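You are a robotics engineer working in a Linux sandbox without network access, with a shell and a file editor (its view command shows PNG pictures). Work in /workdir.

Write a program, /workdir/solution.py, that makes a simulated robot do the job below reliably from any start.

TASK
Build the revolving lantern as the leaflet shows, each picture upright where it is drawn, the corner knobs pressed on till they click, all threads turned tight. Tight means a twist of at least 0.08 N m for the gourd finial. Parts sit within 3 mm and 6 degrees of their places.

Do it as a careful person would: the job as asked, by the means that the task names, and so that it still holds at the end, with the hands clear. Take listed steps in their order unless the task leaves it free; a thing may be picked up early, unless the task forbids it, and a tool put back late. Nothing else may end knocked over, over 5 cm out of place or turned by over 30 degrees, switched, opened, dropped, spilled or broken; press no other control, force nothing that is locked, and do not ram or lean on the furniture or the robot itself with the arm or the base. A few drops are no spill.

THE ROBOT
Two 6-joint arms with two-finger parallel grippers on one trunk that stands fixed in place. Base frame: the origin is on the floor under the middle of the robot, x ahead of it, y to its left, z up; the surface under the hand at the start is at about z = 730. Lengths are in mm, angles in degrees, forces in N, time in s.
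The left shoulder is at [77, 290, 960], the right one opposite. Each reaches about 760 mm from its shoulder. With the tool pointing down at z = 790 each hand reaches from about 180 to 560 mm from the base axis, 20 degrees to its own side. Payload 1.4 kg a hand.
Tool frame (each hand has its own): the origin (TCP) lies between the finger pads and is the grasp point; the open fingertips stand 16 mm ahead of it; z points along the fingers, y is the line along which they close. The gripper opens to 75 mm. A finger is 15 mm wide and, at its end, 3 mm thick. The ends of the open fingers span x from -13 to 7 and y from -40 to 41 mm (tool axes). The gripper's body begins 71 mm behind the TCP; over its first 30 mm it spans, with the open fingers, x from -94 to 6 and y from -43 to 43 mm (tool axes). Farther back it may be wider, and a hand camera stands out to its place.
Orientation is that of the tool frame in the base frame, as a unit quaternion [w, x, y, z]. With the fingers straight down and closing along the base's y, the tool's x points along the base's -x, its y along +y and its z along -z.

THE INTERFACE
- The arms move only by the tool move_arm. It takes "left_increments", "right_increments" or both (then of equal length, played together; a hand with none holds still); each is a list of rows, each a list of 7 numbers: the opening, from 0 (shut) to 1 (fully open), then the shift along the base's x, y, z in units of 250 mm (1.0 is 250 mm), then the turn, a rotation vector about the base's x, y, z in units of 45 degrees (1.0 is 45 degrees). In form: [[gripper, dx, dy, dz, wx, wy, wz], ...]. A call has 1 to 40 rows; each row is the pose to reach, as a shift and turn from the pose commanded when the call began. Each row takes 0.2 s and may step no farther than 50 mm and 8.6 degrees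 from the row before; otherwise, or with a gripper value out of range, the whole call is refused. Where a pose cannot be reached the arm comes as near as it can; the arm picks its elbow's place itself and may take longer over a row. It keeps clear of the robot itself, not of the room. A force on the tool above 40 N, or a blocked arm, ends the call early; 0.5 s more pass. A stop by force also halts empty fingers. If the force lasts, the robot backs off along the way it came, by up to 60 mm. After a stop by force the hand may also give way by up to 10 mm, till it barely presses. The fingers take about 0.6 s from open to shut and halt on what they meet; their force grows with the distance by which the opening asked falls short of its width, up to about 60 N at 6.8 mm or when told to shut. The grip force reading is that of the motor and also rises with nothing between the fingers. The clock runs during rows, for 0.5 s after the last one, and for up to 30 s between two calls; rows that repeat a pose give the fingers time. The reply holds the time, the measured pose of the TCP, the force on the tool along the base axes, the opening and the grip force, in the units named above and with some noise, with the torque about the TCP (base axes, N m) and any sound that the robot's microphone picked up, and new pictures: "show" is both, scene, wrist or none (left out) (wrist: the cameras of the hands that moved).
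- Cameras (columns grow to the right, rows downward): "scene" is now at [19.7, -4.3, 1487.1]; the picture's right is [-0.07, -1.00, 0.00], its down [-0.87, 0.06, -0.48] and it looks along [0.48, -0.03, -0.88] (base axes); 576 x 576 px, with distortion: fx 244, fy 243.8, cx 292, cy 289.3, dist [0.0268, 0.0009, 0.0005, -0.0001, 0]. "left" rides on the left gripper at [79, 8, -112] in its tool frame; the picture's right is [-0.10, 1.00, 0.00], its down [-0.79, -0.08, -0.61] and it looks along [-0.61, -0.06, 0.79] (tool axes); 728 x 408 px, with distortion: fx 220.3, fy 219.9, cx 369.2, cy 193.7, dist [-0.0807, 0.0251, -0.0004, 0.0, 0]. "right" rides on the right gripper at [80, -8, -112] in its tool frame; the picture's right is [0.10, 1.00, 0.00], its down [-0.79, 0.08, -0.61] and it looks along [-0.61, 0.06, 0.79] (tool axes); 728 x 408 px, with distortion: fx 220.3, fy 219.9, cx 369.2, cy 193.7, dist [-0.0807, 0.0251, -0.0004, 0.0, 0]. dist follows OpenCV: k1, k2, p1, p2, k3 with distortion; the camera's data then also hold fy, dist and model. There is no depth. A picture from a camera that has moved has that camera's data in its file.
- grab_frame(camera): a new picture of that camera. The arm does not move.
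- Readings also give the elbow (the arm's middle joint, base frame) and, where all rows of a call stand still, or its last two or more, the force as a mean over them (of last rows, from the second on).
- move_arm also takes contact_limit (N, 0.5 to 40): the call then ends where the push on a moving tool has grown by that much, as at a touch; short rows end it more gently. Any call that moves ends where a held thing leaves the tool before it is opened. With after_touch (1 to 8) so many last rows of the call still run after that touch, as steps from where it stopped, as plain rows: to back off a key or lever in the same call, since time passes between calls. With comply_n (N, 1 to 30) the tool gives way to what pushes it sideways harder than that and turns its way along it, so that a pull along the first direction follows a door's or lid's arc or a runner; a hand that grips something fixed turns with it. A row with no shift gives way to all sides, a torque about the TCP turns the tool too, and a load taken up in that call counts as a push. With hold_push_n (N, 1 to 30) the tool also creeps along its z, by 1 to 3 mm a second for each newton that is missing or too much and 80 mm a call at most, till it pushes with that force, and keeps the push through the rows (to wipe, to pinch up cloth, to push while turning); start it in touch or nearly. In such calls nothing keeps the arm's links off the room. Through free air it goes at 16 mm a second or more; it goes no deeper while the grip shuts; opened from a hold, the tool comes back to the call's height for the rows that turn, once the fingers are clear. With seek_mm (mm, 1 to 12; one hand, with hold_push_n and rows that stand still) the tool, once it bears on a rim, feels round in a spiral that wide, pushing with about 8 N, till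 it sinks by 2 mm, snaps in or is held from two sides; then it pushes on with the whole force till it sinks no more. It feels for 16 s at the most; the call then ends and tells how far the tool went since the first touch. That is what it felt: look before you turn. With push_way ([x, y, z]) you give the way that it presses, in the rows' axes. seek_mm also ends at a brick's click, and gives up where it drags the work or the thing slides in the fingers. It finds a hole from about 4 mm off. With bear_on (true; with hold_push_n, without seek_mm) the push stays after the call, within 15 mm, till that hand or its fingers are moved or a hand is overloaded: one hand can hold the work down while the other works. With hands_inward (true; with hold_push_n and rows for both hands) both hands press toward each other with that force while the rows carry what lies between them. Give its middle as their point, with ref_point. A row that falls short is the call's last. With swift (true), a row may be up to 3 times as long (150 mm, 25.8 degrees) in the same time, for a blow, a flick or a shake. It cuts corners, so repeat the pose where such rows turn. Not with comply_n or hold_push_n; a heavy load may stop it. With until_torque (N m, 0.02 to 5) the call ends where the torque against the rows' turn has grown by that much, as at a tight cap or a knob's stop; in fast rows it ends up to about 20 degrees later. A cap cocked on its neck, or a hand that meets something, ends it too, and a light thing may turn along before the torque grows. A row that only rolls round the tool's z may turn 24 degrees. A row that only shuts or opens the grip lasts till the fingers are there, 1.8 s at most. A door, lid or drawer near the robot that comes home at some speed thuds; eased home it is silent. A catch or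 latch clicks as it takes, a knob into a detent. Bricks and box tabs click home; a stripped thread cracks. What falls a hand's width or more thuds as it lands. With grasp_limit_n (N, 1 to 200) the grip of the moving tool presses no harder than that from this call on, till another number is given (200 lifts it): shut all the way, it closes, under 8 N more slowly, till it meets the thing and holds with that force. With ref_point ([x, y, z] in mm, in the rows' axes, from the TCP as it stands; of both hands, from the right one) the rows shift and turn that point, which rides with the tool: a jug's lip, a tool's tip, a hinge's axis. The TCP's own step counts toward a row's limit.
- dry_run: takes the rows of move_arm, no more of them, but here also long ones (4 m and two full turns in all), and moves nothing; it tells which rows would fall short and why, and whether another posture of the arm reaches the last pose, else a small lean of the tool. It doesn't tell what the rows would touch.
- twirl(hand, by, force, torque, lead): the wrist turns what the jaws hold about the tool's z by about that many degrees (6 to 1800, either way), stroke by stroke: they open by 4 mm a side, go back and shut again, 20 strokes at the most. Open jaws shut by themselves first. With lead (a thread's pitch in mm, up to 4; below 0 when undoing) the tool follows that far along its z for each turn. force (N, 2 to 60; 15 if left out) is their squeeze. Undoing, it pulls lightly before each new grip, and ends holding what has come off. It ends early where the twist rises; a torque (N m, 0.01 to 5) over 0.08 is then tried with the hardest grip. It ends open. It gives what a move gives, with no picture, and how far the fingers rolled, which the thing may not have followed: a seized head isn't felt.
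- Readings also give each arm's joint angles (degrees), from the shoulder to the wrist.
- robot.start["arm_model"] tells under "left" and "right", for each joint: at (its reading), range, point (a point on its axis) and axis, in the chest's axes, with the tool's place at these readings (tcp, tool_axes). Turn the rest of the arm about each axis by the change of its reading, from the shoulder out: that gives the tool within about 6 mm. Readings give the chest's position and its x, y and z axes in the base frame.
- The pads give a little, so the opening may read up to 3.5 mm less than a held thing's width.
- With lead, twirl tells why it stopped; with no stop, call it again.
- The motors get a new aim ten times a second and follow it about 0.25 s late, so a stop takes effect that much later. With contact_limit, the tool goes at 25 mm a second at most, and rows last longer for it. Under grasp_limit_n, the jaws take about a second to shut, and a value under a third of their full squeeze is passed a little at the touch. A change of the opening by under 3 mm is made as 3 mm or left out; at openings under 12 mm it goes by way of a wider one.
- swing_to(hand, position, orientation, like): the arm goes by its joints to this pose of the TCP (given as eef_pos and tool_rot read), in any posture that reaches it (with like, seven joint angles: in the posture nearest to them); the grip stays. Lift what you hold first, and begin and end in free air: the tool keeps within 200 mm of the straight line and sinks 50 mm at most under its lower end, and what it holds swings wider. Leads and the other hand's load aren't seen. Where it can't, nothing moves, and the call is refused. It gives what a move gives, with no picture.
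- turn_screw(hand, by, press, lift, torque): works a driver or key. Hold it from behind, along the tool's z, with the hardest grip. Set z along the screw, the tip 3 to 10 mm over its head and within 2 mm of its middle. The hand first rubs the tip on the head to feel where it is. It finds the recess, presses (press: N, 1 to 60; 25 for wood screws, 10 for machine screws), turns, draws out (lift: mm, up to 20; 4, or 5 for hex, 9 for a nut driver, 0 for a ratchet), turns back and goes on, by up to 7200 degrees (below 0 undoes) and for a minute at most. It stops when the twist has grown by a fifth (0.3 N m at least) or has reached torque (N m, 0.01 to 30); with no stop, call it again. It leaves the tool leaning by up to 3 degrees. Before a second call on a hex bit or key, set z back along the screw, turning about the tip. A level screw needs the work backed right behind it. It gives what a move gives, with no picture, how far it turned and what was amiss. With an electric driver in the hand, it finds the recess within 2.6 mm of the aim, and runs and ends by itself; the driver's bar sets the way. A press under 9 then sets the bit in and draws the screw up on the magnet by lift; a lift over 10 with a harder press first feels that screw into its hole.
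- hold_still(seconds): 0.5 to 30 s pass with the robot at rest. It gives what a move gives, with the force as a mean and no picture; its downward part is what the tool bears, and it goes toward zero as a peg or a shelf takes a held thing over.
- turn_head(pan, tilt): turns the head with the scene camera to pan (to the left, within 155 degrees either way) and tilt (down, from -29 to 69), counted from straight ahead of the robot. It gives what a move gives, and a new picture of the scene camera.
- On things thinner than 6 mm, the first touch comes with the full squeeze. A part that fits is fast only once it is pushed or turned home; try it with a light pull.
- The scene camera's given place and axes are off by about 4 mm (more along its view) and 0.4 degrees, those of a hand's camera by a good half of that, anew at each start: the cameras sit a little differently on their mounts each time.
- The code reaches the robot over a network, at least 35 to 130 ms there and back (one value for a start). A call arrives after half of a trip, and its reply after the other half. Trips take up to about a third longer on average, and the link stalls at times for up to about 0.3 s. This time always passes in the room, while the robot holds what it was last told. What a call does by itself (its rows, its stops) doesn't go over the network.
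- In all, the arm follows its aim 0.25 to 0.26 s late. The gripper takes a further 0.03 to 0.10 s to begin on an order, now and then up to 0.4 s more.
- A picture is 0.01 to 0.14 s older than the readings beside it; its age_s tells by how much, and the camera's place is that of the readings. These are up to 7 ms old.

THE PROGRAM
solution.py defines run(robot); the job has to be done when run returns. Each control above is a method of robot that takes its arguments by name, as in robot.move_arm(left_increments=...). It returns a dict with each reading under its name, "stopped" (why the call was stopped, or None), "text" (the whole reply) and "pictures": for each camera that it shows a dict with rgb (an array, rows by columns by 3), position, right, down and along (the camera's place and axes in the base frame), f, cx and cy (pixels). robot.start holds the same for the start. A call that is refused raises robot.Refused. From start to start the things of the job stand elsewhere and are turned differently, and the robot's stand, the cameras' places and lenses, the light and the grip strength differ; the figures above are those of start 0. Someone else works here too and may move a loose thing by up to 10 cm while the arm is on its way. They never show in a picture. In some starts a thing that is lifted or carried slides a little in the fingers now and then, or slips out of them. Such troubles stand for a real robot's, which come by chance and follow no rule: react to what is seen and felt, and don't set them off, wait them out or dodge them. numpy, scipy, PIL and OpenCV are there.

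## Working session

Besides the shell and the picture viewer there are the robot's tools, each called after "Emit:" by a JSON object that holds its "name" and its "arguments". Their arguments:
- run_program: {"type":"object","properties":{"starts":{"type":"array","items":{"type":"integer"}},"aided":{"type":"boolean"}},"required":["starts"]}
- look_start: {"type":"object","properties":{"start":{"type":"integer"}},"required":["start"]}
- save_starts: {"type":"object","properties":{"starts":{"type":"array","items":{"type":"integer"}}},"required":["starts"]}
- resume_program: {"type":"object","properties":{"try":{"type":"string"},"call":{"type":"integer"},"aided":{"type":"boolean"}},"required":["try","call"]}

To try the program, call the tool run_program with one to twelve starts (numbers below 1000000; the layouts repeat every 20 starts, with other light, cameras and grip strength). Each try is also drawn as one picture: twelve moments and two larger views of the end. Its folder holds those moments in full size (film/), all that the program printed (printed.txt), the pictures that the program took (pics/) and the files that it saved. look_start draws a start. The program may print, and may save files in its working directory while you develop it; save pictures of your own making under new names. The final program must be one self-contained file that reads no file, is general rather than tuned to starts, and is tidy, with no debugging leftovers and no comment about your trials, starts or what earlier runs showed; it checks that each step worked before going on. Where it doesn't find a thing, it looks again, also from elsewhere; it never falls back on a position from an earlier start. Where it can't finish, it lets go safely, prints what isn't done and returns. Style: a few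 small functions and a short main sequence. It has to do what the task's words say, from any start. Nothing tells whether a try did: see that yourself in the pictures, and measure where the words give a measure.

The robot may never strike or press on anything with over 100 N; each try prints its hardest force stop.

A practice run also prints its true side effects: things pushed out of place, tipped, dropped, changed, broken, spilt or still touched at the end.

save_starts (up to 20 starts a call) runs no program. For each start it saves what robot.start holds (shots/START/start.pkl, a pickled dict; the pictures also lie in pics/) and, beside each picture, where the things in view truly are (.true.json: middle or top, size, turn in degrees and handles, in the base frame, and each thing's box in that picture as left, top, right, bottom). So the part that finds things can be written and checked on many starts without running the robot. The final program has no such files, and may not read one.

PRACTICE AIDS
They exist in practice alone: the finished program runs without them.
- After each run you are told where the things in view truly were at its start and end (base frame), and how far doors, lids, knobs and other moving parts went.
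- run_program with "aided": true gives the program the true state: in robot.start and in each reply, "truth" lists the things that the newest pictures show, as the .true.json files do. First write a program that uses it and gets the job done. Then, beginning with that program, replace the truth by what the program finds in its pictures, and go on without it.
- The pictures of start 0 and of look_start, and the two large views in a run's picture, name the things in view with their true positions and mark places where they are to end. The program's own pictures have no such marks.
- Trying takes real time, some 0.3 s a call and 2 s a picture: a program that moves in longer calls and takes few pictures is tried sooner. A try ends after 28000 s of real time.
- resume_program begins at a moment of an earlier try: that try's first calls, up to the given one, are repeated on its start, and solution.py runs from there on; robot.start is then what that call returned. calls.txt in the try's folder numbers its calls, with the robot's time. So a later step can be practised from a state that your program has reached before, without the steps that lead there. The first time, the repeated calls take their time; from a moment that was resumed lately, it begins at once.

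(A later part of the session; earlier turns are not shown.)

```bash
cd /workdir/dev; ls; ls src; wc -l src/*; cat build.sh; cat lg.sh; cat resume.sh; cat devhook.py; cat xtruth.py
```

```text
build.sh
calib.pkl
calib1.0.pkl
calib1.6.pkl
calib2.2.pkl
cam.py
cat.py
devhook.py
fake.py
fits.pkl
fits.py
jobs.py
kin.py
lg.sh
lib0.py
meas.py
mont.py
plot.py
reach.py
resume.sh
src
src_old1
src_old2
st.py
state.sh
t1.py
t10.py
t11.py
t12.py
t13.py
t14.py
t15.py
t16.py
t17.py
t18.py
t19.py
t2.py
t20.py
t21.py
t22.py
t23.py
t24.py
t25.py
t26.py
t27.py
t28.py
t3.py
t4.py
t5.py
t6.py
t7.py
t8.py
t9.py
tr.py
viz.py
x1.py
x10.py
x11.py
x12.py
x2.py
x3.py
x4.py
x5.py
x6.py
x7.py
x8.py
x9.py
xlib.py
xsurvey.py
xtruth.py
a_geom.py
b_see.py
c_parts.py
d_arm.py
e_hand.py
f_bench.py
g_steps.py
h_main.py
  111 src/a_geom.py
  299 src/b_see.py
   47 src/c_parts.py
  298 src/d_arm.py
  112 src/e_hand.py
   98 src/f_bench.py
  224 src/g_steps.py
  145 src/h_main.py
 1334 total
#!/bin/bash
# build.sh parts-glob "main.py ..." [watchdog seconds]
cd /workdir/dev; { cat src/$1*.py; [ -n "$2" ] && cat $2; echo; echo "WATCH = ${3:-900}"; cat devhook.py; } > ../solution.py; python3 -m py_compile ../solution.py
#!/bin/bash
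# lg.sh run start [grep -v pattern]
cut -c1-${W:-190} /workdir/runs/$1_start$2/log.txt | sed 's/\(sight [a-z]* [0-9.]*\) \[.* \([-0-9.]\+ \+[-0-9.]\+ \+[-0-9.]\+\) *\]/\1 \2/' | grep -v "joints allow\|^ \|^$\|Traceback" | grep -v "${3:-zzzz}" | sed 's/  */ /g'
#!/bin/bash
# resume.sh RUN_startS CALL COUNT "extra.py ..." : builds a solution that does COUNT steps from a saved state
cd /workdir/dev; python3 - "$@" <<'P' > /tmp/xresume.py
import sys,base64,zlib
print(f"\nSTATE = {base64.b64encode(zlib.compress(open(f'/workdir/runs/{sys.argv[1]}/state{sys.argv[2]}.pkl','rb').read()))!r}")
print(f"""def run(robot):
    bench, steps = _restore(robot)
    for _ in range(min({sys.argv[3]}, len(steps))):
        install(bench, steps); steps.pop(0)
    bench.park()
""")
P
./build.sh '[a-h]' "/tmp/xresume.py $4" 2400


# ================= development hooks =================
import os as _os, threading as _th, pickle as _pk, traceback as _tb, time as _time
np.set_printoptions(precision=2, suppress=True, linewidth=220)
_LOG = open('log.txt', 'w')
_N = [0, 0.]
def log(*a):
    print(f'[{_N[0]}|{_N[1]:.0f}]', *a, file=_LOG, flush=True)
def _bark():
    log('WATCHDOG'); _os._exit(3)
_t = _th.Timer(WATCH, _bark); _t.daemon = True; _t.start()
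_find = find; _FITS = []; _FF = open('fits.pkl', 'wb')
def _name(shape):
    return next((n for n, v in globals().items() if v is shape), None) or next((f'FINGERS[{i}]' for i in (0, 1) if FINGERS[i] is shape), shape)
def find(picture, shape, place, spread, covers=(), **k):
    out = _find(picture, shape, place, spread, covers, **k)
    f0 = place(np.zeros(len(spread))); J = np.array([np.r_[(c := inv(f0) @ place(s))[:3, 3], turn_of(c)] for s in .1 * np.eye(len(spread))]) / .1
    nm = _name(shape)
    _FITS.append(dict(call=_N[0], eye=picture.eye, shape=nm if isinstance(nm, str) else 'LANTERN' if len(spread) > 6 else 'PART', solids=[(p.corners, t and t.__name__) for p, t in shape.solids], marks=[(l, t.__name__) for l, t in shape.marks], prior=f0, post=place(out[0]), spread=J.T @ spread @ J, cov=J.T @ out[1] @ J, share=out[2],
                      covers=[(_name(c) if isinstance(_name(c), str) else [p.corners for p in c.pieces], f) for c, f in covers]))
    _pk.dump(_FITS[-1], _FF); _FF.flush()
    return out
_TRUTH = []
class _Robot:
    def __init__(s, r): s._r = r; s.start = r.start; s.Refused = r.Refused
    def __getattr__(s, n):
        f = getattr(s._r, n)
        def call(*a, **k):
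            r = f(*a, **k); _N[0] += 1; _N[1] = r.get('t', _N[1])
            if r.get('truth') and r.get('pictures'): _TRUTH.append((_N[0], _N[1], r['truth'])); _pk.dump(_TRUTH, open('truth.pkl', 'wb'))
            extra = [l for l in r.get('text', '').split('\n') if l and not any(l.startswith(p) for p in ('t:', 'left_', 'right_', 'chest', 'head pan', 'left joints', 'right joints')) and n != 'grab_frame']
            if n == 'dry_run' and 'short' not in r['text']: extra = []
            if extra: log('   TEXT', n, ' | '.join(extra)[:400])
            return r
        return call
_install = install
def install(bench, steps):
    keep = lambda o, skip: {k: v for k, v in vars(o).items() if k not in skip}
    _pk.dump(dict(call=_N[0], left=len(steps), arms=[keep(a, ('robot', 'load', 'reply')) for a in bench.arms], cast=bench.cast, busy=bench.busy and bench.arms.index(bench.busy),
                  loose=[(p.kind.name, p.frame) for p in bench.loose], first=globals().get('_FIRST'), bare=bench.lantern is BASE,
                  solids=[(p.corners, t and t.__name__) for p, t in bench.lantern.solids], marks=[(l, t.__name__) for l, t in bench.lantern.marks]), open(f'state{_N[0]}.pkl', 'wb'))
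    _install(bench, steps)
def _restore(robot):
    import base64, zlib
    st = _pk.loads(zlib.decompress(base64.b64decode(STATE))); bench = object.__new__(Bench); bench.robot, bench.cast, bench.arms = robot, st['cast'], []; _N[0] = st['call']
    for d in st['arms']:
        a = object.__new__(Arm); vars(a).update(d); a.robot, a.load, a.reply = robot, [], robot.start; bench.arms.append(a)
    bench.busy = None if st['busy'] is None else bench.arms[st['busy']]; bench.loose = [Part(KINDS[n], f) for n, f in st['loose']]
    bench.lantern = BASE if st['bare'] else Shape([(Piece(c), t and globals()[t]) for c, t in st['solids']], [(l, globals()[t]) for l, t in st['marks']])
    if st['first'] and '_FIRST' in globals(): _FIRST.extend(st['first'])
    return bench, list(STEPS[-st['left']:])
_run = run
def run(robot):
    t0 = _time.time()
    try:
        _run(_Robot(robot))
    except Exception:
        log(_tb.format_exc()); print(_tb.format_exc().split(chr(10))[-2][-90:])
    log('real', _time.time() - t0, 'cpu', _time.process_time())


NAMES = {'tin candle': 'candle', 'lantern spindle': 'spindle', 'paper shadow drum': 'drum', 'foil vane wheel': 'wheel', 'bamboo post': 'post',
         'lantern roof': 'roof', 'corner knob': 'knob', 'gourd finial': 'finial', 'red star panel': 'star panel', 'yellow carp panel': 'carp panel',
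         'blue moon panel': 'moon panel', 'green lotus panel': 'lotus panel'}
def identify(pictures, bench, names):
    _pk.dump([(p.rgb.round().clip(0, 255).astype('u1'), p.focal, p.middle, p.dist, p.eye) for p in pictures], open(f'survey{_N[0]}.pkl', 'wb'))
    seen, rng = [], np.random.default_rng(1)
    _pk.dump((_TRUTH[-len(pictures):], names, bench.arms[1].site()), open(f'survey{_N[0]}.true.pkl', 'wb'))
    for call, t, truth in _TRUTH[::-1][:len(pictures)]:
        for t in truth:
            if t['name'] in NAMES and norm(t['centre'][:2] - bench.arms[1].site()[:2, 3]) > 100 and not any(n == t['name'] and norm(np.subtract(c, t['centre'])) < 15 for n, c, _ in seen):
                seen.append((t['name'], t['centre'], at(*(t['centre'][:2] + rng.normal(0, 3, 2)), t['foot_top_z'][0], t['yaw'] + rng.normal(0, 3))))
    parts = [Part(KINDS[NAMES[n]], f) for n, c, f in seen]
    log('identified', len(parts), 'of', len(names), 'missing', [n for n in set(names) if sum(p.kind.name == n for p in parts) < names.count(n)])
    if not _FIRST:
        _FIRST.extend([('knob', at(0, -58) @ p.frame) for p in parts if p.kind.name == 'post'] + [('finial', at(0, -63) @ p.frame) for p in parts if p.kind.name == 'spindle'])
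    for name in ('knob', 'finial'):
        for n, f in sorted(_FIRST, key=lambda e: -e[1][0, 3]):
            if n == name and sum(p.kind.name == name for p in parts) < names.count(name) and not any(p.kind.name == name and norm(p.frame[:2, 3] - f[:2, 3]) < 25 for p in parts):
                parts.append(Part(KINDS[name], f))
    return parts
_FIRST = []
```

```bash
cd /workdir/dev/src; cat a_geom.py b_see.py c_parts.py
```

```text
import contextlib
import dataclasses
import functools
import itertools

import cv2
import numpy as np
from scipy.linalg import block_diag
from scipy.spatial import ConvexHull
from scipy.spatial.transform import Rotation


# ---------------------------------------------------------------- poses (4 x 4, mm and degrees)

def pose(place=(0, 0, 0), turn=(0, 0, 0)):
    """A pose from a position and a rotation vector."""
    out = np.eye(4)
    out[:3, :3] = cv2.Rodrigues(np.radians(np.array(turn, float)))[0]
    out[:3, 3] = place
    return out


def at(x=0., y=0., z=0., yaw=0.):
    return pose((x, y, z), (0, 0, yaw))


def inv(frame):
    out = np.eye(4)
    out[:3, :3] = frame[:3, :3].T
    out[:3, 3] = -frame[:3, 3] @ frame[:3, :3]
    return out


def carry(frame, points):
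    return np.asarray(points, float) @ frame[:3, :3].T + frame[:3, 3]


def turn_of(frame):
    return Rotation.from_matrix(frame[:3, :3]).as_rotvec(degrees=True)


def yaw_of(frame):
    return np.degrees(np.arctan2(frame[1, 0], frame[0, 0]))


def wrap(angle, period=360):
    return (angle + period / 2) % period - period / 2


def norm(vectors):
    return np.linalg.norm(vectors, axis=-1)


def unit(vectors):
    return vectors / (norm(vectors)[..., None] + 1e-12)


# ---------------------------------------------------------------- solids

class Piece:
    """A convex solid."""

    def __init__(self, corners):
        self.corners = np.array(corners, float)
        hull = ConvexHull(self.corners)
        self.planes, self.faces = np.unique(hull.equations.round(6), axis=0), self.corners[hull.simplices]

    def outline(self, eye):
        """The closed chain of corners that bounds the solid as seen from eye."""
        rays = self.corners - eye
        ahead = unit(unit(rays).mean(0))
        across = unit(np.cross(ahead, (.36, .48, .8)))
        flat = rays @ np.c_[across, np.cross(ahead, across)] / np.maximum(rays @ ahead, 1e-3)[:, None]
        return self.corners[cv2.convexHull(flat.astype('f4'), returnPoints=False, clockwise=True)[:, 0]]

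    def blocks(self, eye, points, reach):
        """Whether the sight lines to the points, taken reach times as long, pass through it."""
        start = self.planes[:, :3] @ eye + self.planes[:, 3]
        slope = (points - eye) @ self.planes[:, :3].T
        slope[np.abs(slope) < 1e-9] = 1e-9
        cross = -start / slope
        enter = np.where(slope < 0, cross, 0).max(1)
        return enter < np.where(slope > 0, cross, reach).min(1).clip(max=reach)

    def cloud(self, spacing=9.):
        """Points spread over its surface."""
        count = int(np.ptp(self.corners, axis=0).max() / spacing * 1.5) + 1
        shares = np.array([(a, b, count - a - b) for a in range(count + 1) for b in range(count + 1 - a)]) / count
        points = (shares @ self.faces).reshape(-1, 3)
        return points[np.unique((points / spacing * 1.5).round(), axis=0, return_index=True)[1]]

    def gap(self, points):
        return (points @ self.planes[:, :3].T + self.planes[:, 3]).max(-1)


def ring(radius, z, x=0., y=0., count=32):
    angle = np.arange(count) * 2 * np.pi / count
    return np.c_[x + radius * np.cos(angle), y + radius * np.sin(angle), np.full(count, z)]


def oblong(half_x, half_y, z, x=0., y=0.):
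    return np.array([(x + a * half_x, y + b * half_y, z) for a, b in ((1, 1), (-1, 1), (-1, -1), (1, -1))], float)


def turned(*profile, count=32):
    """A solid of revolution from (radius, z) pairs."""
    return Piece(np.vstack([ring(radius, z, count=count) for radius, z in profile]))


def block(half_x, half_y, low, high, x=0., y=0.):
    return Piece(np.vstack([oblong(half_x, half_y, z, x, y) for z in (low, high)]))


# ---------------------------------------------------------------- pictures

def soft(value, low, high):
    return np.clip((value - low) / (high - low), 0, 1)


def red(rgb):
    r, g, b = np.moveaxis(rgb, -1, 0)
    return soft((r + b - 2 * g) / (r + g + b + 60), .01, .14) * soft((r - g) / (r + g + 40), .02, .12)


def lacquer(rgb):
    """Red paint in the light, against other colours and against the dark of a hole or a side."""
    return red(rgb) * soft(rgb[..., 0], 25, 130)


def yellow(rgb):
    r, g, b = np.moveaxis(rgb, -1, 0)
    return soft((np.minimum(r, g) - b) / (g + b + 30), .02, .18)


def gold(rgb):
    r, g, b = np.moveaxis(rgb, -1, 0)
    return soft((np.minimum(r, g) - b) / (g + b + 30), .1, .5)


def wood(rgb):
    r, g, b = np.moveaxis(rgb, -1, 0)
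    return yellow(rgb) * (1 - soft((np.minimum(r, g) - b) / (g + b + 30), .36, .52))


def green(rgb):
    r, g, b = np.moveaxis(rgb, -1, 0)
    return soft((g - np.maximum(r, b)) / (g + r + 30), -.02, .16)


def blue(rgb):
    r, g, b = np.moveaxis(rgb, -1, 0)
    return soft((b - r) / (b + r + 30), .05, .3)


def bright(rgb):
    return np.log(rgb.sum(-1) + 30)


def look_up(image, pixels):
    grid = np.clip(pixels, -9, 2000).astype('f4').reshape(len(pixels), -1, 2)
    found = cv2.remap(image, grid, None, cv2.INTER_LINEAR, borderMode=cv2.BORDER_REPLICATE)
    return found.reshape(pixels.shape[:-1] + image.shape[2:])


def colour_cast(data):
    """A camera's colour cast, from the dark greys in a picture, which are mostly the robot's own."""
    pixels = np.asarray(data['rgb'], 'f4')[::2, ::2].reshape(-1, 3) + .5
    pixels = pixels[(pixels[:, 1] > 20) & (pixels[:, 1] < 80)]
    hues, middle = np.log(pixels / pixels[:, 1:2]), np.zeros(3, 'f4')
    for width in (.25, .15, .1, .08, .06):
        middle = np.median(hues[np.abs(hues - middle).max(1) < width], 0)
    return np.exp(middle) / np.float32((1, 1, .98))


class Picture:
    """One picture with its lens; points are given in the camera's frame."""

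    def __init__(self, data, cast=1):
        self.rgb, self.levels = np.asarray(data['rgb'], 'f4') / cast, {}
        self.focal = np.array([data['f'], data.get('fy', data['f'])])
        self.middle = np.array([data['cx'], data['cy']])
        self.dist = np.array(data.get('dist', np.zeros(5)), float)
        self.size = np.array(self.rgb.shape[1::-1])
        self.free = np.ones(self.rgb.shape[:2], 'f4')
        self.eye = pose(data['position'])
        self.eye[:3, :3] = Rotation.from_matrix(np.c_[data['right'], data['down'], data['along']]).as_matrix()

    def pixels(self, points):
        flat = points[..., :2] / np.maximum(points[..., 2:], 1.)
        x, y = np.moveaxis(flat, -1, 0)
        r2 = x * x + y * y
        k1, k2, p1, p2, _ = self.dist
        skew = np.stack([2 * p1 * x * y + p2 * (r2 + 2 * x * x), p1 * (r2 + 2 * y * y) + 2 * p2 * x * y], -1)
        return (flat * (1 + k1 * r2 + k2 * r2 * r2)[..., None] + skew) * self.focal + self.middle

    def rays(self, pixels):
        lens = np.array([[self.focal[0], 0, self.middle[0]], [0, self.focal[1], self.middle[1]], [0, 0, 1]])
        flat = cv2.undistortPointsIter(np.array(pixels, float).reshape(-1, 1, 2), lens, self.dist, None, None,
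                                       (cv2.TERM_CRITERIA_COUNT, 30, 0))[:, 0]
        return np.c_[flat, np.ones(len(flat))]

    def shows(self, pixels, margin=3):
        return ((pixels > margin) & (pixels < self.size - 1 - margin)).all(-1)

    def colours(self, pixels):
        return look_up(self.rgb, pixels)

    def level(self, pixels, tint, blur):
        if (tint, blur) not in self.levels:
            self.levels[tint, blur] = cv2.GaussianBlur(tint(self.rgb).astype('f4'), (0, 0), blur)
        return look_up(self.levels[tint, blur], pixels)

    def claim(self, shape, frame):
        """Marks the pixels of a thing that has been found, so that they count for no other."""
        for piece in shape.pieces:
            outline = cv2.convexHull(self.pixels(carry(inv(self.eye) @ frame, piece.corners)).round().astype('i4'))
            cv2.fillConvexPoly(self.free, outline, 0.)

    def edges(self, pixels, outward, tint, width):
        """How far outward each pixel's edge lies, where the tint falls off, and how clear it is."""
        steps = np.arange(-width - 1.5, width + 1.6, .5)
        level = tint(self.colours(pixels[:, None] + outward[:, None] * steps[:, None]))
        fall = level[:, :-6] + level[:, 1:-5] + level[:, 2:-4] - level[:, 4:-2] - level[:, 5:-1] - level[:, 6:]
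        best = (fall * (1 - .3 * (steps[3:-3] / width) ** 2)).argmax(1)
        shift, clear = steps[3:-3][best], fall[np.arange(len(best)), best] / 3
        near = np.arange(-2, 2.1, .5)
        for _ in range(2):
            rgb = self.colours(pixels[:, None] + outward[:, None] * (shift[:, None] + near)[..., None])
            contrast = rgb[:, 0] - rgb[:, -1]
            share = ((rgb - rgb[:, -1:]) * contrast[:, None]).sum(-1) / (contrast ** 2).sum(-1).clip(1)[:, None]
            shift = shift + np.clip(share.clip(0, 1).sum(1) * .5 - 2.25, -.75, .75)
        return shift, soft(clear, .1, .4) * soft(norm(contrast), 8, 30)


class Shape:
    """A body of convex pieces, and flat marks on it: loops with the tint inside if counterclockwise from above.

    Both are given with the tint that sets them off, or pieces with None if their outline is not to be looked for.
    """

    def __init__(self, solids, marks=()):
        self.solids, self.marks = list(solids), list(marks)
        self.pieces = [piece for piece, _ in solids]

    def __add__(self, other):
        return Shape(self.solids + other.solids, self.marks + other.marks)

    def moved(self, frame, traced=True):
        return Shape([(Piece(carry(frame, piece.corners)), tint if traced else None) for piece, tint in self.solids],
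                     [(carry(frame, loop), tint) for loop, tint in self.marks if traced])

    def cloud(self):
        return np.vstack([piece.cloud() for piece in self.pieces])

    def samples(self, picture, frame, covers=(), spacing=3.):
        """Visible points on its edges, their directions and tints; frame and covers are in the camera's frame."""
        eye = inv(frame)[:3, 3]
        loops = [(piece.outline(eye), tint, piece) for piece, tint in self.solids if tint]
        loops += [(loop, tint, None) for loop, tint in self.marks
                  if abs(unit(np.cross(loop[1] - loop[0], loop[2] - loop[1])) @ unit(loop.mean(0) - eye)) > .2]
        points, ways, tints = [np.zeros((0, 3))], [np.zeros((0, 3))], []
        for loop, tint, own in loops:
            sides = np.roll(loop, -1, 0) - loop
            sight = loop + sides / 2 - eye
            length = norm(np.cross(sides, unit(sight))) / norm(sight) * picture.focal[0]
            ends = np.r_[0, np.cumsum(length)]
            count = int(np.clip(ends[-1] / spacing, 10, 240))
            along = (np.arange(count) + .5) * ends[-1] / count
            side = np.searchsorted(ends, along) - 1
            point = loop[side] + sides[side] * ((along - ends[side]) / length[side])[:, None]
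            way = unit(sides[side])
            outside = point + unit(np.cross(point - eye, way)) * .004 * norm(point - eye)[:, None]
            seen = np.ones(count, bool)
            for piece in self.pieces:
                if piece is not own:
                    seen &= ~(piece.blocks(eye, outside, 9.) if own else piece.blocks(eye, point, .995))
            points.append(point[seen])
            ways.append(way[seen])
            tints += [tint] * seen.sum()
        points, ways, tints = np.vstack(points), np.vstack(ways), np.array(tints, object)
        ahead = carry(frame, points)
        seen = picture.shows(picture.pixels(ahead)) & (ahead[:, 2] > 10)
        seen &= ~hidden(ahead, covers)
        return points[seen], ways[seen], tints[seen]


def hidden(points, covers, margin=.008):
    """Which points (camera frame) lie behind, or within an angle of, the covers: (shape, frame) pairs."""
    out = np.zeros(len(points), bool)
    nudges = margin * np.array([(1, 0, 0), (-1, 0, 0), (0, 1, 0), (0, -1, 0)])
    spread = (points + nudges[:, None] * points[:, 2:]).reshape(-1, 3)
    for shape, frame in covers:
        back = inv(frame)
        local = carry(back, spread)
        for piece in shape.pieces:
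            out |= piece.blocks(back[:3, 3], local, .995).reshape(4, -1).any(0)
    return out


def normals(picture, frame, points, ways):
    pixels = picture.pixels(carry(frame, points))
    way = unit(picture.pixels(carry(frame, points + .1 * ways)) - pixels)
    return pixels, np.c_[-way[:, 1], way[:, 0]]


def rarity(outward):
    """Weights under which edges of a rare direction, such as a rod's ends, are not outvoted by the others."""
    weights = ((outward @ outward.T) ** 8).sum(1) ** -.6
    return weights / weights.sum()


def fit(picture, shape, place, spread, start, covers=(), widths=(4, 3, 2, 1.5)):
    """Fits unknowns of covariance spread so that the shape's edges meet those in the picture.

    place(unknowns) is the shape's frame in the camera's. Blur may shift all edges of a tint a little in or out.
    Returns the unknowns, their covariance and the share of the edges that was found.
    """
    points, ways, tints = shape.samples(picture, place(start), covers)
    if len(points) < 8:
        return start, spread, 0.
    count, kinds = len(start), list(dict.fromkeys(tints))
    swell = np.array([tints == tint for tint in kinds], float).T
    prior = block_diag(np.linalg.inv(spread), np.eye(len(kinds)) / .25 ** 2)
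    x = np.r_[start, np.zeros(len(kinds))]
    for width in widths:
        pixels, outward = normals(picture, place(x[:count]), points, ways)
        shift, weight = np.zeros(len(pixels)), np.zeros(len(pixels))
        for tint in kinds:
            these = tints == tint
            shift[these], weight[these] = picture.edges(pixels[these], outward[these], tint, width)
        shift -= swell @ x[count:]
        nudged = np.array([picture.pixels(carry(place(x[:count] + step), points)) for step in .01 * np.eye(count)])
        slopes = np.c_[((nudged - pixels) * outward).sum(-1).T / .01, swell]
        step = np.zeros(len(x))
        for scale in np.geomspace(width / 2, width / 5, 4):
            trust = weight / (1 + ((shift - slopes @ step) / scale) ** 2) / max(scale, .6) ** 2
            information = prior + slopes.T @ (slopes * trust[:, None])
            step = np.linalg.solve(information, slopes.T @ (trust * shift) - prior @ x)
        x = x + step
    share = rarity(outward) @ ((np.abs(shift - slopes @ step) < .8) & (weight > .25))
    return x[:count], np.linalg.inv(information)[:count, :count], share


def search(picture, shape, frames, covers=(), reach=2.5):
    """How well the shape matches the picture in each of many frames near to the first."""
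    points, ways, tints = shape.samples(picture, frames[0], covers, spacing=6.)
    if not len(points):
        return np.zeros(len(frames))
    turns, places = frames[:, :3, :3].transpose(0, 2, 1), frames[:, None, :3, 3]
    pixels = picture.pixels(points @ turns + places)
    way = unit(picture.pixels((points + .1 * ways) @ turns + places) - pixels)
    outward = np.stack([-way[..., 1], way[..., 0]], -1) * reach
    score, weights = np.zeros(len(frames)), rarity(outward[0] / reach)
    for tint in set(tints):
        these = tints == tint
        inner, outer = (picture.level(pixels[:, these] + side * outward[:, these], tint, reach / 2) for side in (-1, 1))
        counts = picture.shows(pixels[:, these]) * look_up(picture.free, pixels[:, these] - outward[:, these])
        score += ((inner - outer).clip(-.3, .6) * counts) @ weights[these]
    return score


def poses(twists):
    """Many poses at once, from rows of a shift and a rotation vector."""
    out = np.tile(np.eye(4), (len(twists), 1, 1))
    out[:, :3, :3], out[:, :3, 3] = Rotation.from_rotvec(twists[:, 3:], degrees=True).as_matrix(), twists[:, :3]
    return out


def find(picture, shape, place, spread, covers=()):
    """Like fit, for one shape, but first tries many values of the unknowns."""
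    frame = place(np.zeros(len(spread)))
    nudged = [inv(frame) @ place(step) for step in .1 * np.eye(len(spread))]
    slopes = np.array([np.r_[change[:3, 3], turn_of(change)] for change in nudged]) / .1
    draws = np.random.default_rng(0).normal(size=(1500, len(spread))) @ np.linalg.cholesky(spread).T
    draws[0], best = 0, np.zeros(len(spread))
    for scale, reach in ((1.2, 3.), (.3, 2.)):
        trials = best + scale * draws
        best = trials[search(picture, shape, frame @ poses(trials @ slopes), covers, reach).argmax()]
    found = fit(picture, shape, place, spread, best, covers)
    for scale in (.1, .2, .3, .45, .6):
        if found[2] < .88:
            trials = found[0] + scale * draws[1:]
            start = trials[search(picture, shape, frame @ poses(trials @ slopes), covers, 1.2).argmax()]
            again = fit(picture, shape, place, spread, start, covers, (2.5, 2, 1.5, 1.5))
            found = again if again[2] > found[2] + .04 else found
    return found


def hunt(picture, shape, tint, period, spots, count):
    """Tries an upright shape on the spots where its tint shows. Returns the best distinct scores and frames."""
    back, step = inv(picture.eye), min(period, 15)
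    pixels = picture.pixels(carry(back, spots + shape.cloud.mean(0)))
    spots = spots[picture.shows(pixels) & (picture.level(pixels, tint, 3.) > .15)]
    tiles, scores, frames, found = spots[:, :2] // 120, [np.zeros(0)], [np.zeros((0, 4, 4))], []
    for tile in np.unique(tiles, axis=0):
        near = spots[(tiles == tile).all(1)]
        near = near[norm(near - near.mean(0)).argsort()]
        for yaw in np.arange(0, period, step / 2 if period > 90 else step):
            frames.append(poses(np.c_[near, np.tile((0, 0, yaw), (len(near), 1))]))
            scores.append(search(picture, shape, back @ frames[-1], reach=2.))
    scores, frames = np.hstack(scores), np.vstack(frames)
    nudges = poses(np.random.default_rng(0).uniform(-1, 1, (400, 6)) * (5, 5, 0, 0, 0, 7))
    while len(scores) and len(found) < count:
        trials = frames[scores.argmax()] @ nudges
        fine = search(picture, shape, back @ trials, reach=1.2)
        found.append((fine.max(), trials[fine.argmax()]))
        apart = norm(frames[:, :2, 3] - found[-1][1][:2, 3]) > 25
        scores, frames = scores[apart], frames[apart]
    return sorted(found, key=lambda entry: -entry[0])


# ---------------------------------------------------------------- the parts, each in its own frame with z up

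TABLE, TRAY, DECK = 730., 736., 754.
CORNERS = ((60, 60), (-60, 60), (-60, -60), (60, -60))
WELLS = ((0, 33), (0, -33))

BASE = Shape([(block(75, 75, -14, 0), None), (block(75, 75, -.1, 0), lacquer), (block(2, 36, -1, 2.5, 74.5), None)], [
    (loop[::-1], lacquer) for loop in [oblong(4.5, 35, 0, 70), ring(4.05, 0)]
    + [oblong(5.1, 5.1, 0, *corner) for corner in CORNERS] + [ring(19.6, 0, *well) for well in WELLS]])
CANDLE = Shape([(turned((17.5, 0), (19, 1.5), (19, 25)), None)], [(ring(18.5, 25), bright)])
SPINDLE = Shape([(turned((6, 12), (6, 99)), yellow), (turned((2.5, 0), (4, 3), (4, 12)), yellow),
                 (turned((2.7, 99), (2.7, 117), (1, 122)), None)])
SPINDLE_HOLDER = Shape([(turned((15, 0), (15, 10)), None)])
DRUM = Shape([(turned((7, 53), (7, 64)), yellow), (turned((40.5, 0), (40.5, 52)), None)],
             [(ring(40.5, 52), bright), (ring(3, 64)[::-1], bright)])
WHEEL = Shape([(turned((40, 0), (40, 7)), yellow), (turned((7, 0), (7, 17)), None)], [(ring(7, 17), red), (ring(3, 17)[::-1], lacquer)])
GROOVE = ((9.05, -1.8, 13), (9.05, -1.8, 131), (9.05, 1.8, 131), (9.05, 1.8, 13))
POST = Shape([(block(9, 9, 12, 138), yellow), (Piece([*oblong(3.5, 3.5, 0), *block(5, 5, 2, 12).corners]), yellow),
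              (turned((4, 138), (4, 152), (1.5, 160)), yellow)],
             [(carry(at(yaw=yaw), GROOVE), bright) for yaw in (0, 90, 180, 270)])
POST_HOLDER = Shape([(block(12, 12, 0, 10), yellow)])
FIELD = ((-46.5, -1.55, 6), (46.5, -1.55, 6), (46.5, -1.55, 118), (-46.5, -1.55, 118))
PANELS = {tint: Shape([(Piece([*oblong(52, 1.5, 0), *block(54.5, 1.5, 4, 124).corners]), yellow)],
                      [(oblong(50, 1.5, 124.1), bright)] + [(carry(at(yaw=yaw), FIELD), tint) for yaw in (0, 180)])
          for tint in (red, gold, blue, green)}
STILE = Shape([(block(4, 1.5, 4, 124, x=-50.5), wood)])
RACK = Shape([(block(43, 6, 0, 10), None)])
ROOF = Shape([(block(75, 75, 0, 8), None), (block(75, 75, 7.9, 8), lacquer), (turned((8.5, 8), (8.5, 20)), None),
              (turned((3, 20), (3, 30)), None)],
             [(loop[::-1], lacquer) for x, y in CORNERS for loop in (ring(4.6, 8, x, y), oblong(20, 20, 8, x * .483, y * .483))])
KNOB = Shape([(turned((9, 0), (9, 11), (7.6, 16), (4.3, 21.5)), gold)])
FINIAL = Shape([(turned((11.5, 0), (12.5, 12), (6.5, 19)), gold), (turned((6, 19), (8.2, 24.4), (6.5, 28), (1, 34)), gold)])

FINGER = [(x, y, z) for z, low, high, thick in ((16, -3, 7, 3), (-14, -19, 7, 13), (-48, -45, 7, 24.5), (-71, -48, 7, 24.5))
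          for x in (low, high) for y in (0, thick)]
FINGERS = [Shape([(Piece(np.array(FINGER) * (1, side, 1)), None)]) for side in (1, -1)]
PALM = Shape([(Piece([(x, y, z) for x in (-94, 7) for y in (-46, 46) for z in (-67, -240)]), None)])
HOUSING = Shape([(Piece([(x, y, z) for x, z in ((97, -96), (113, -117), (80, -150), (0, -200), (0, -110))
                         for y in (-32, 32)]), None)])
STAND = Shape([(block(125, 440, 800, 866, x=38), None)] + [(Piece([*ring(58, 860, 60, y, 12), *ring(58, 1200, 60, y, 12)]), None) for y in (300, -300)])


def hand(width):
    """The gripper's shapes with their frames in the tool's frame."""
    return [(FINGERS[0], at(y=width / 2)), (FINGERS[1], at(y=-width / 2)), (PALM, at())]
```

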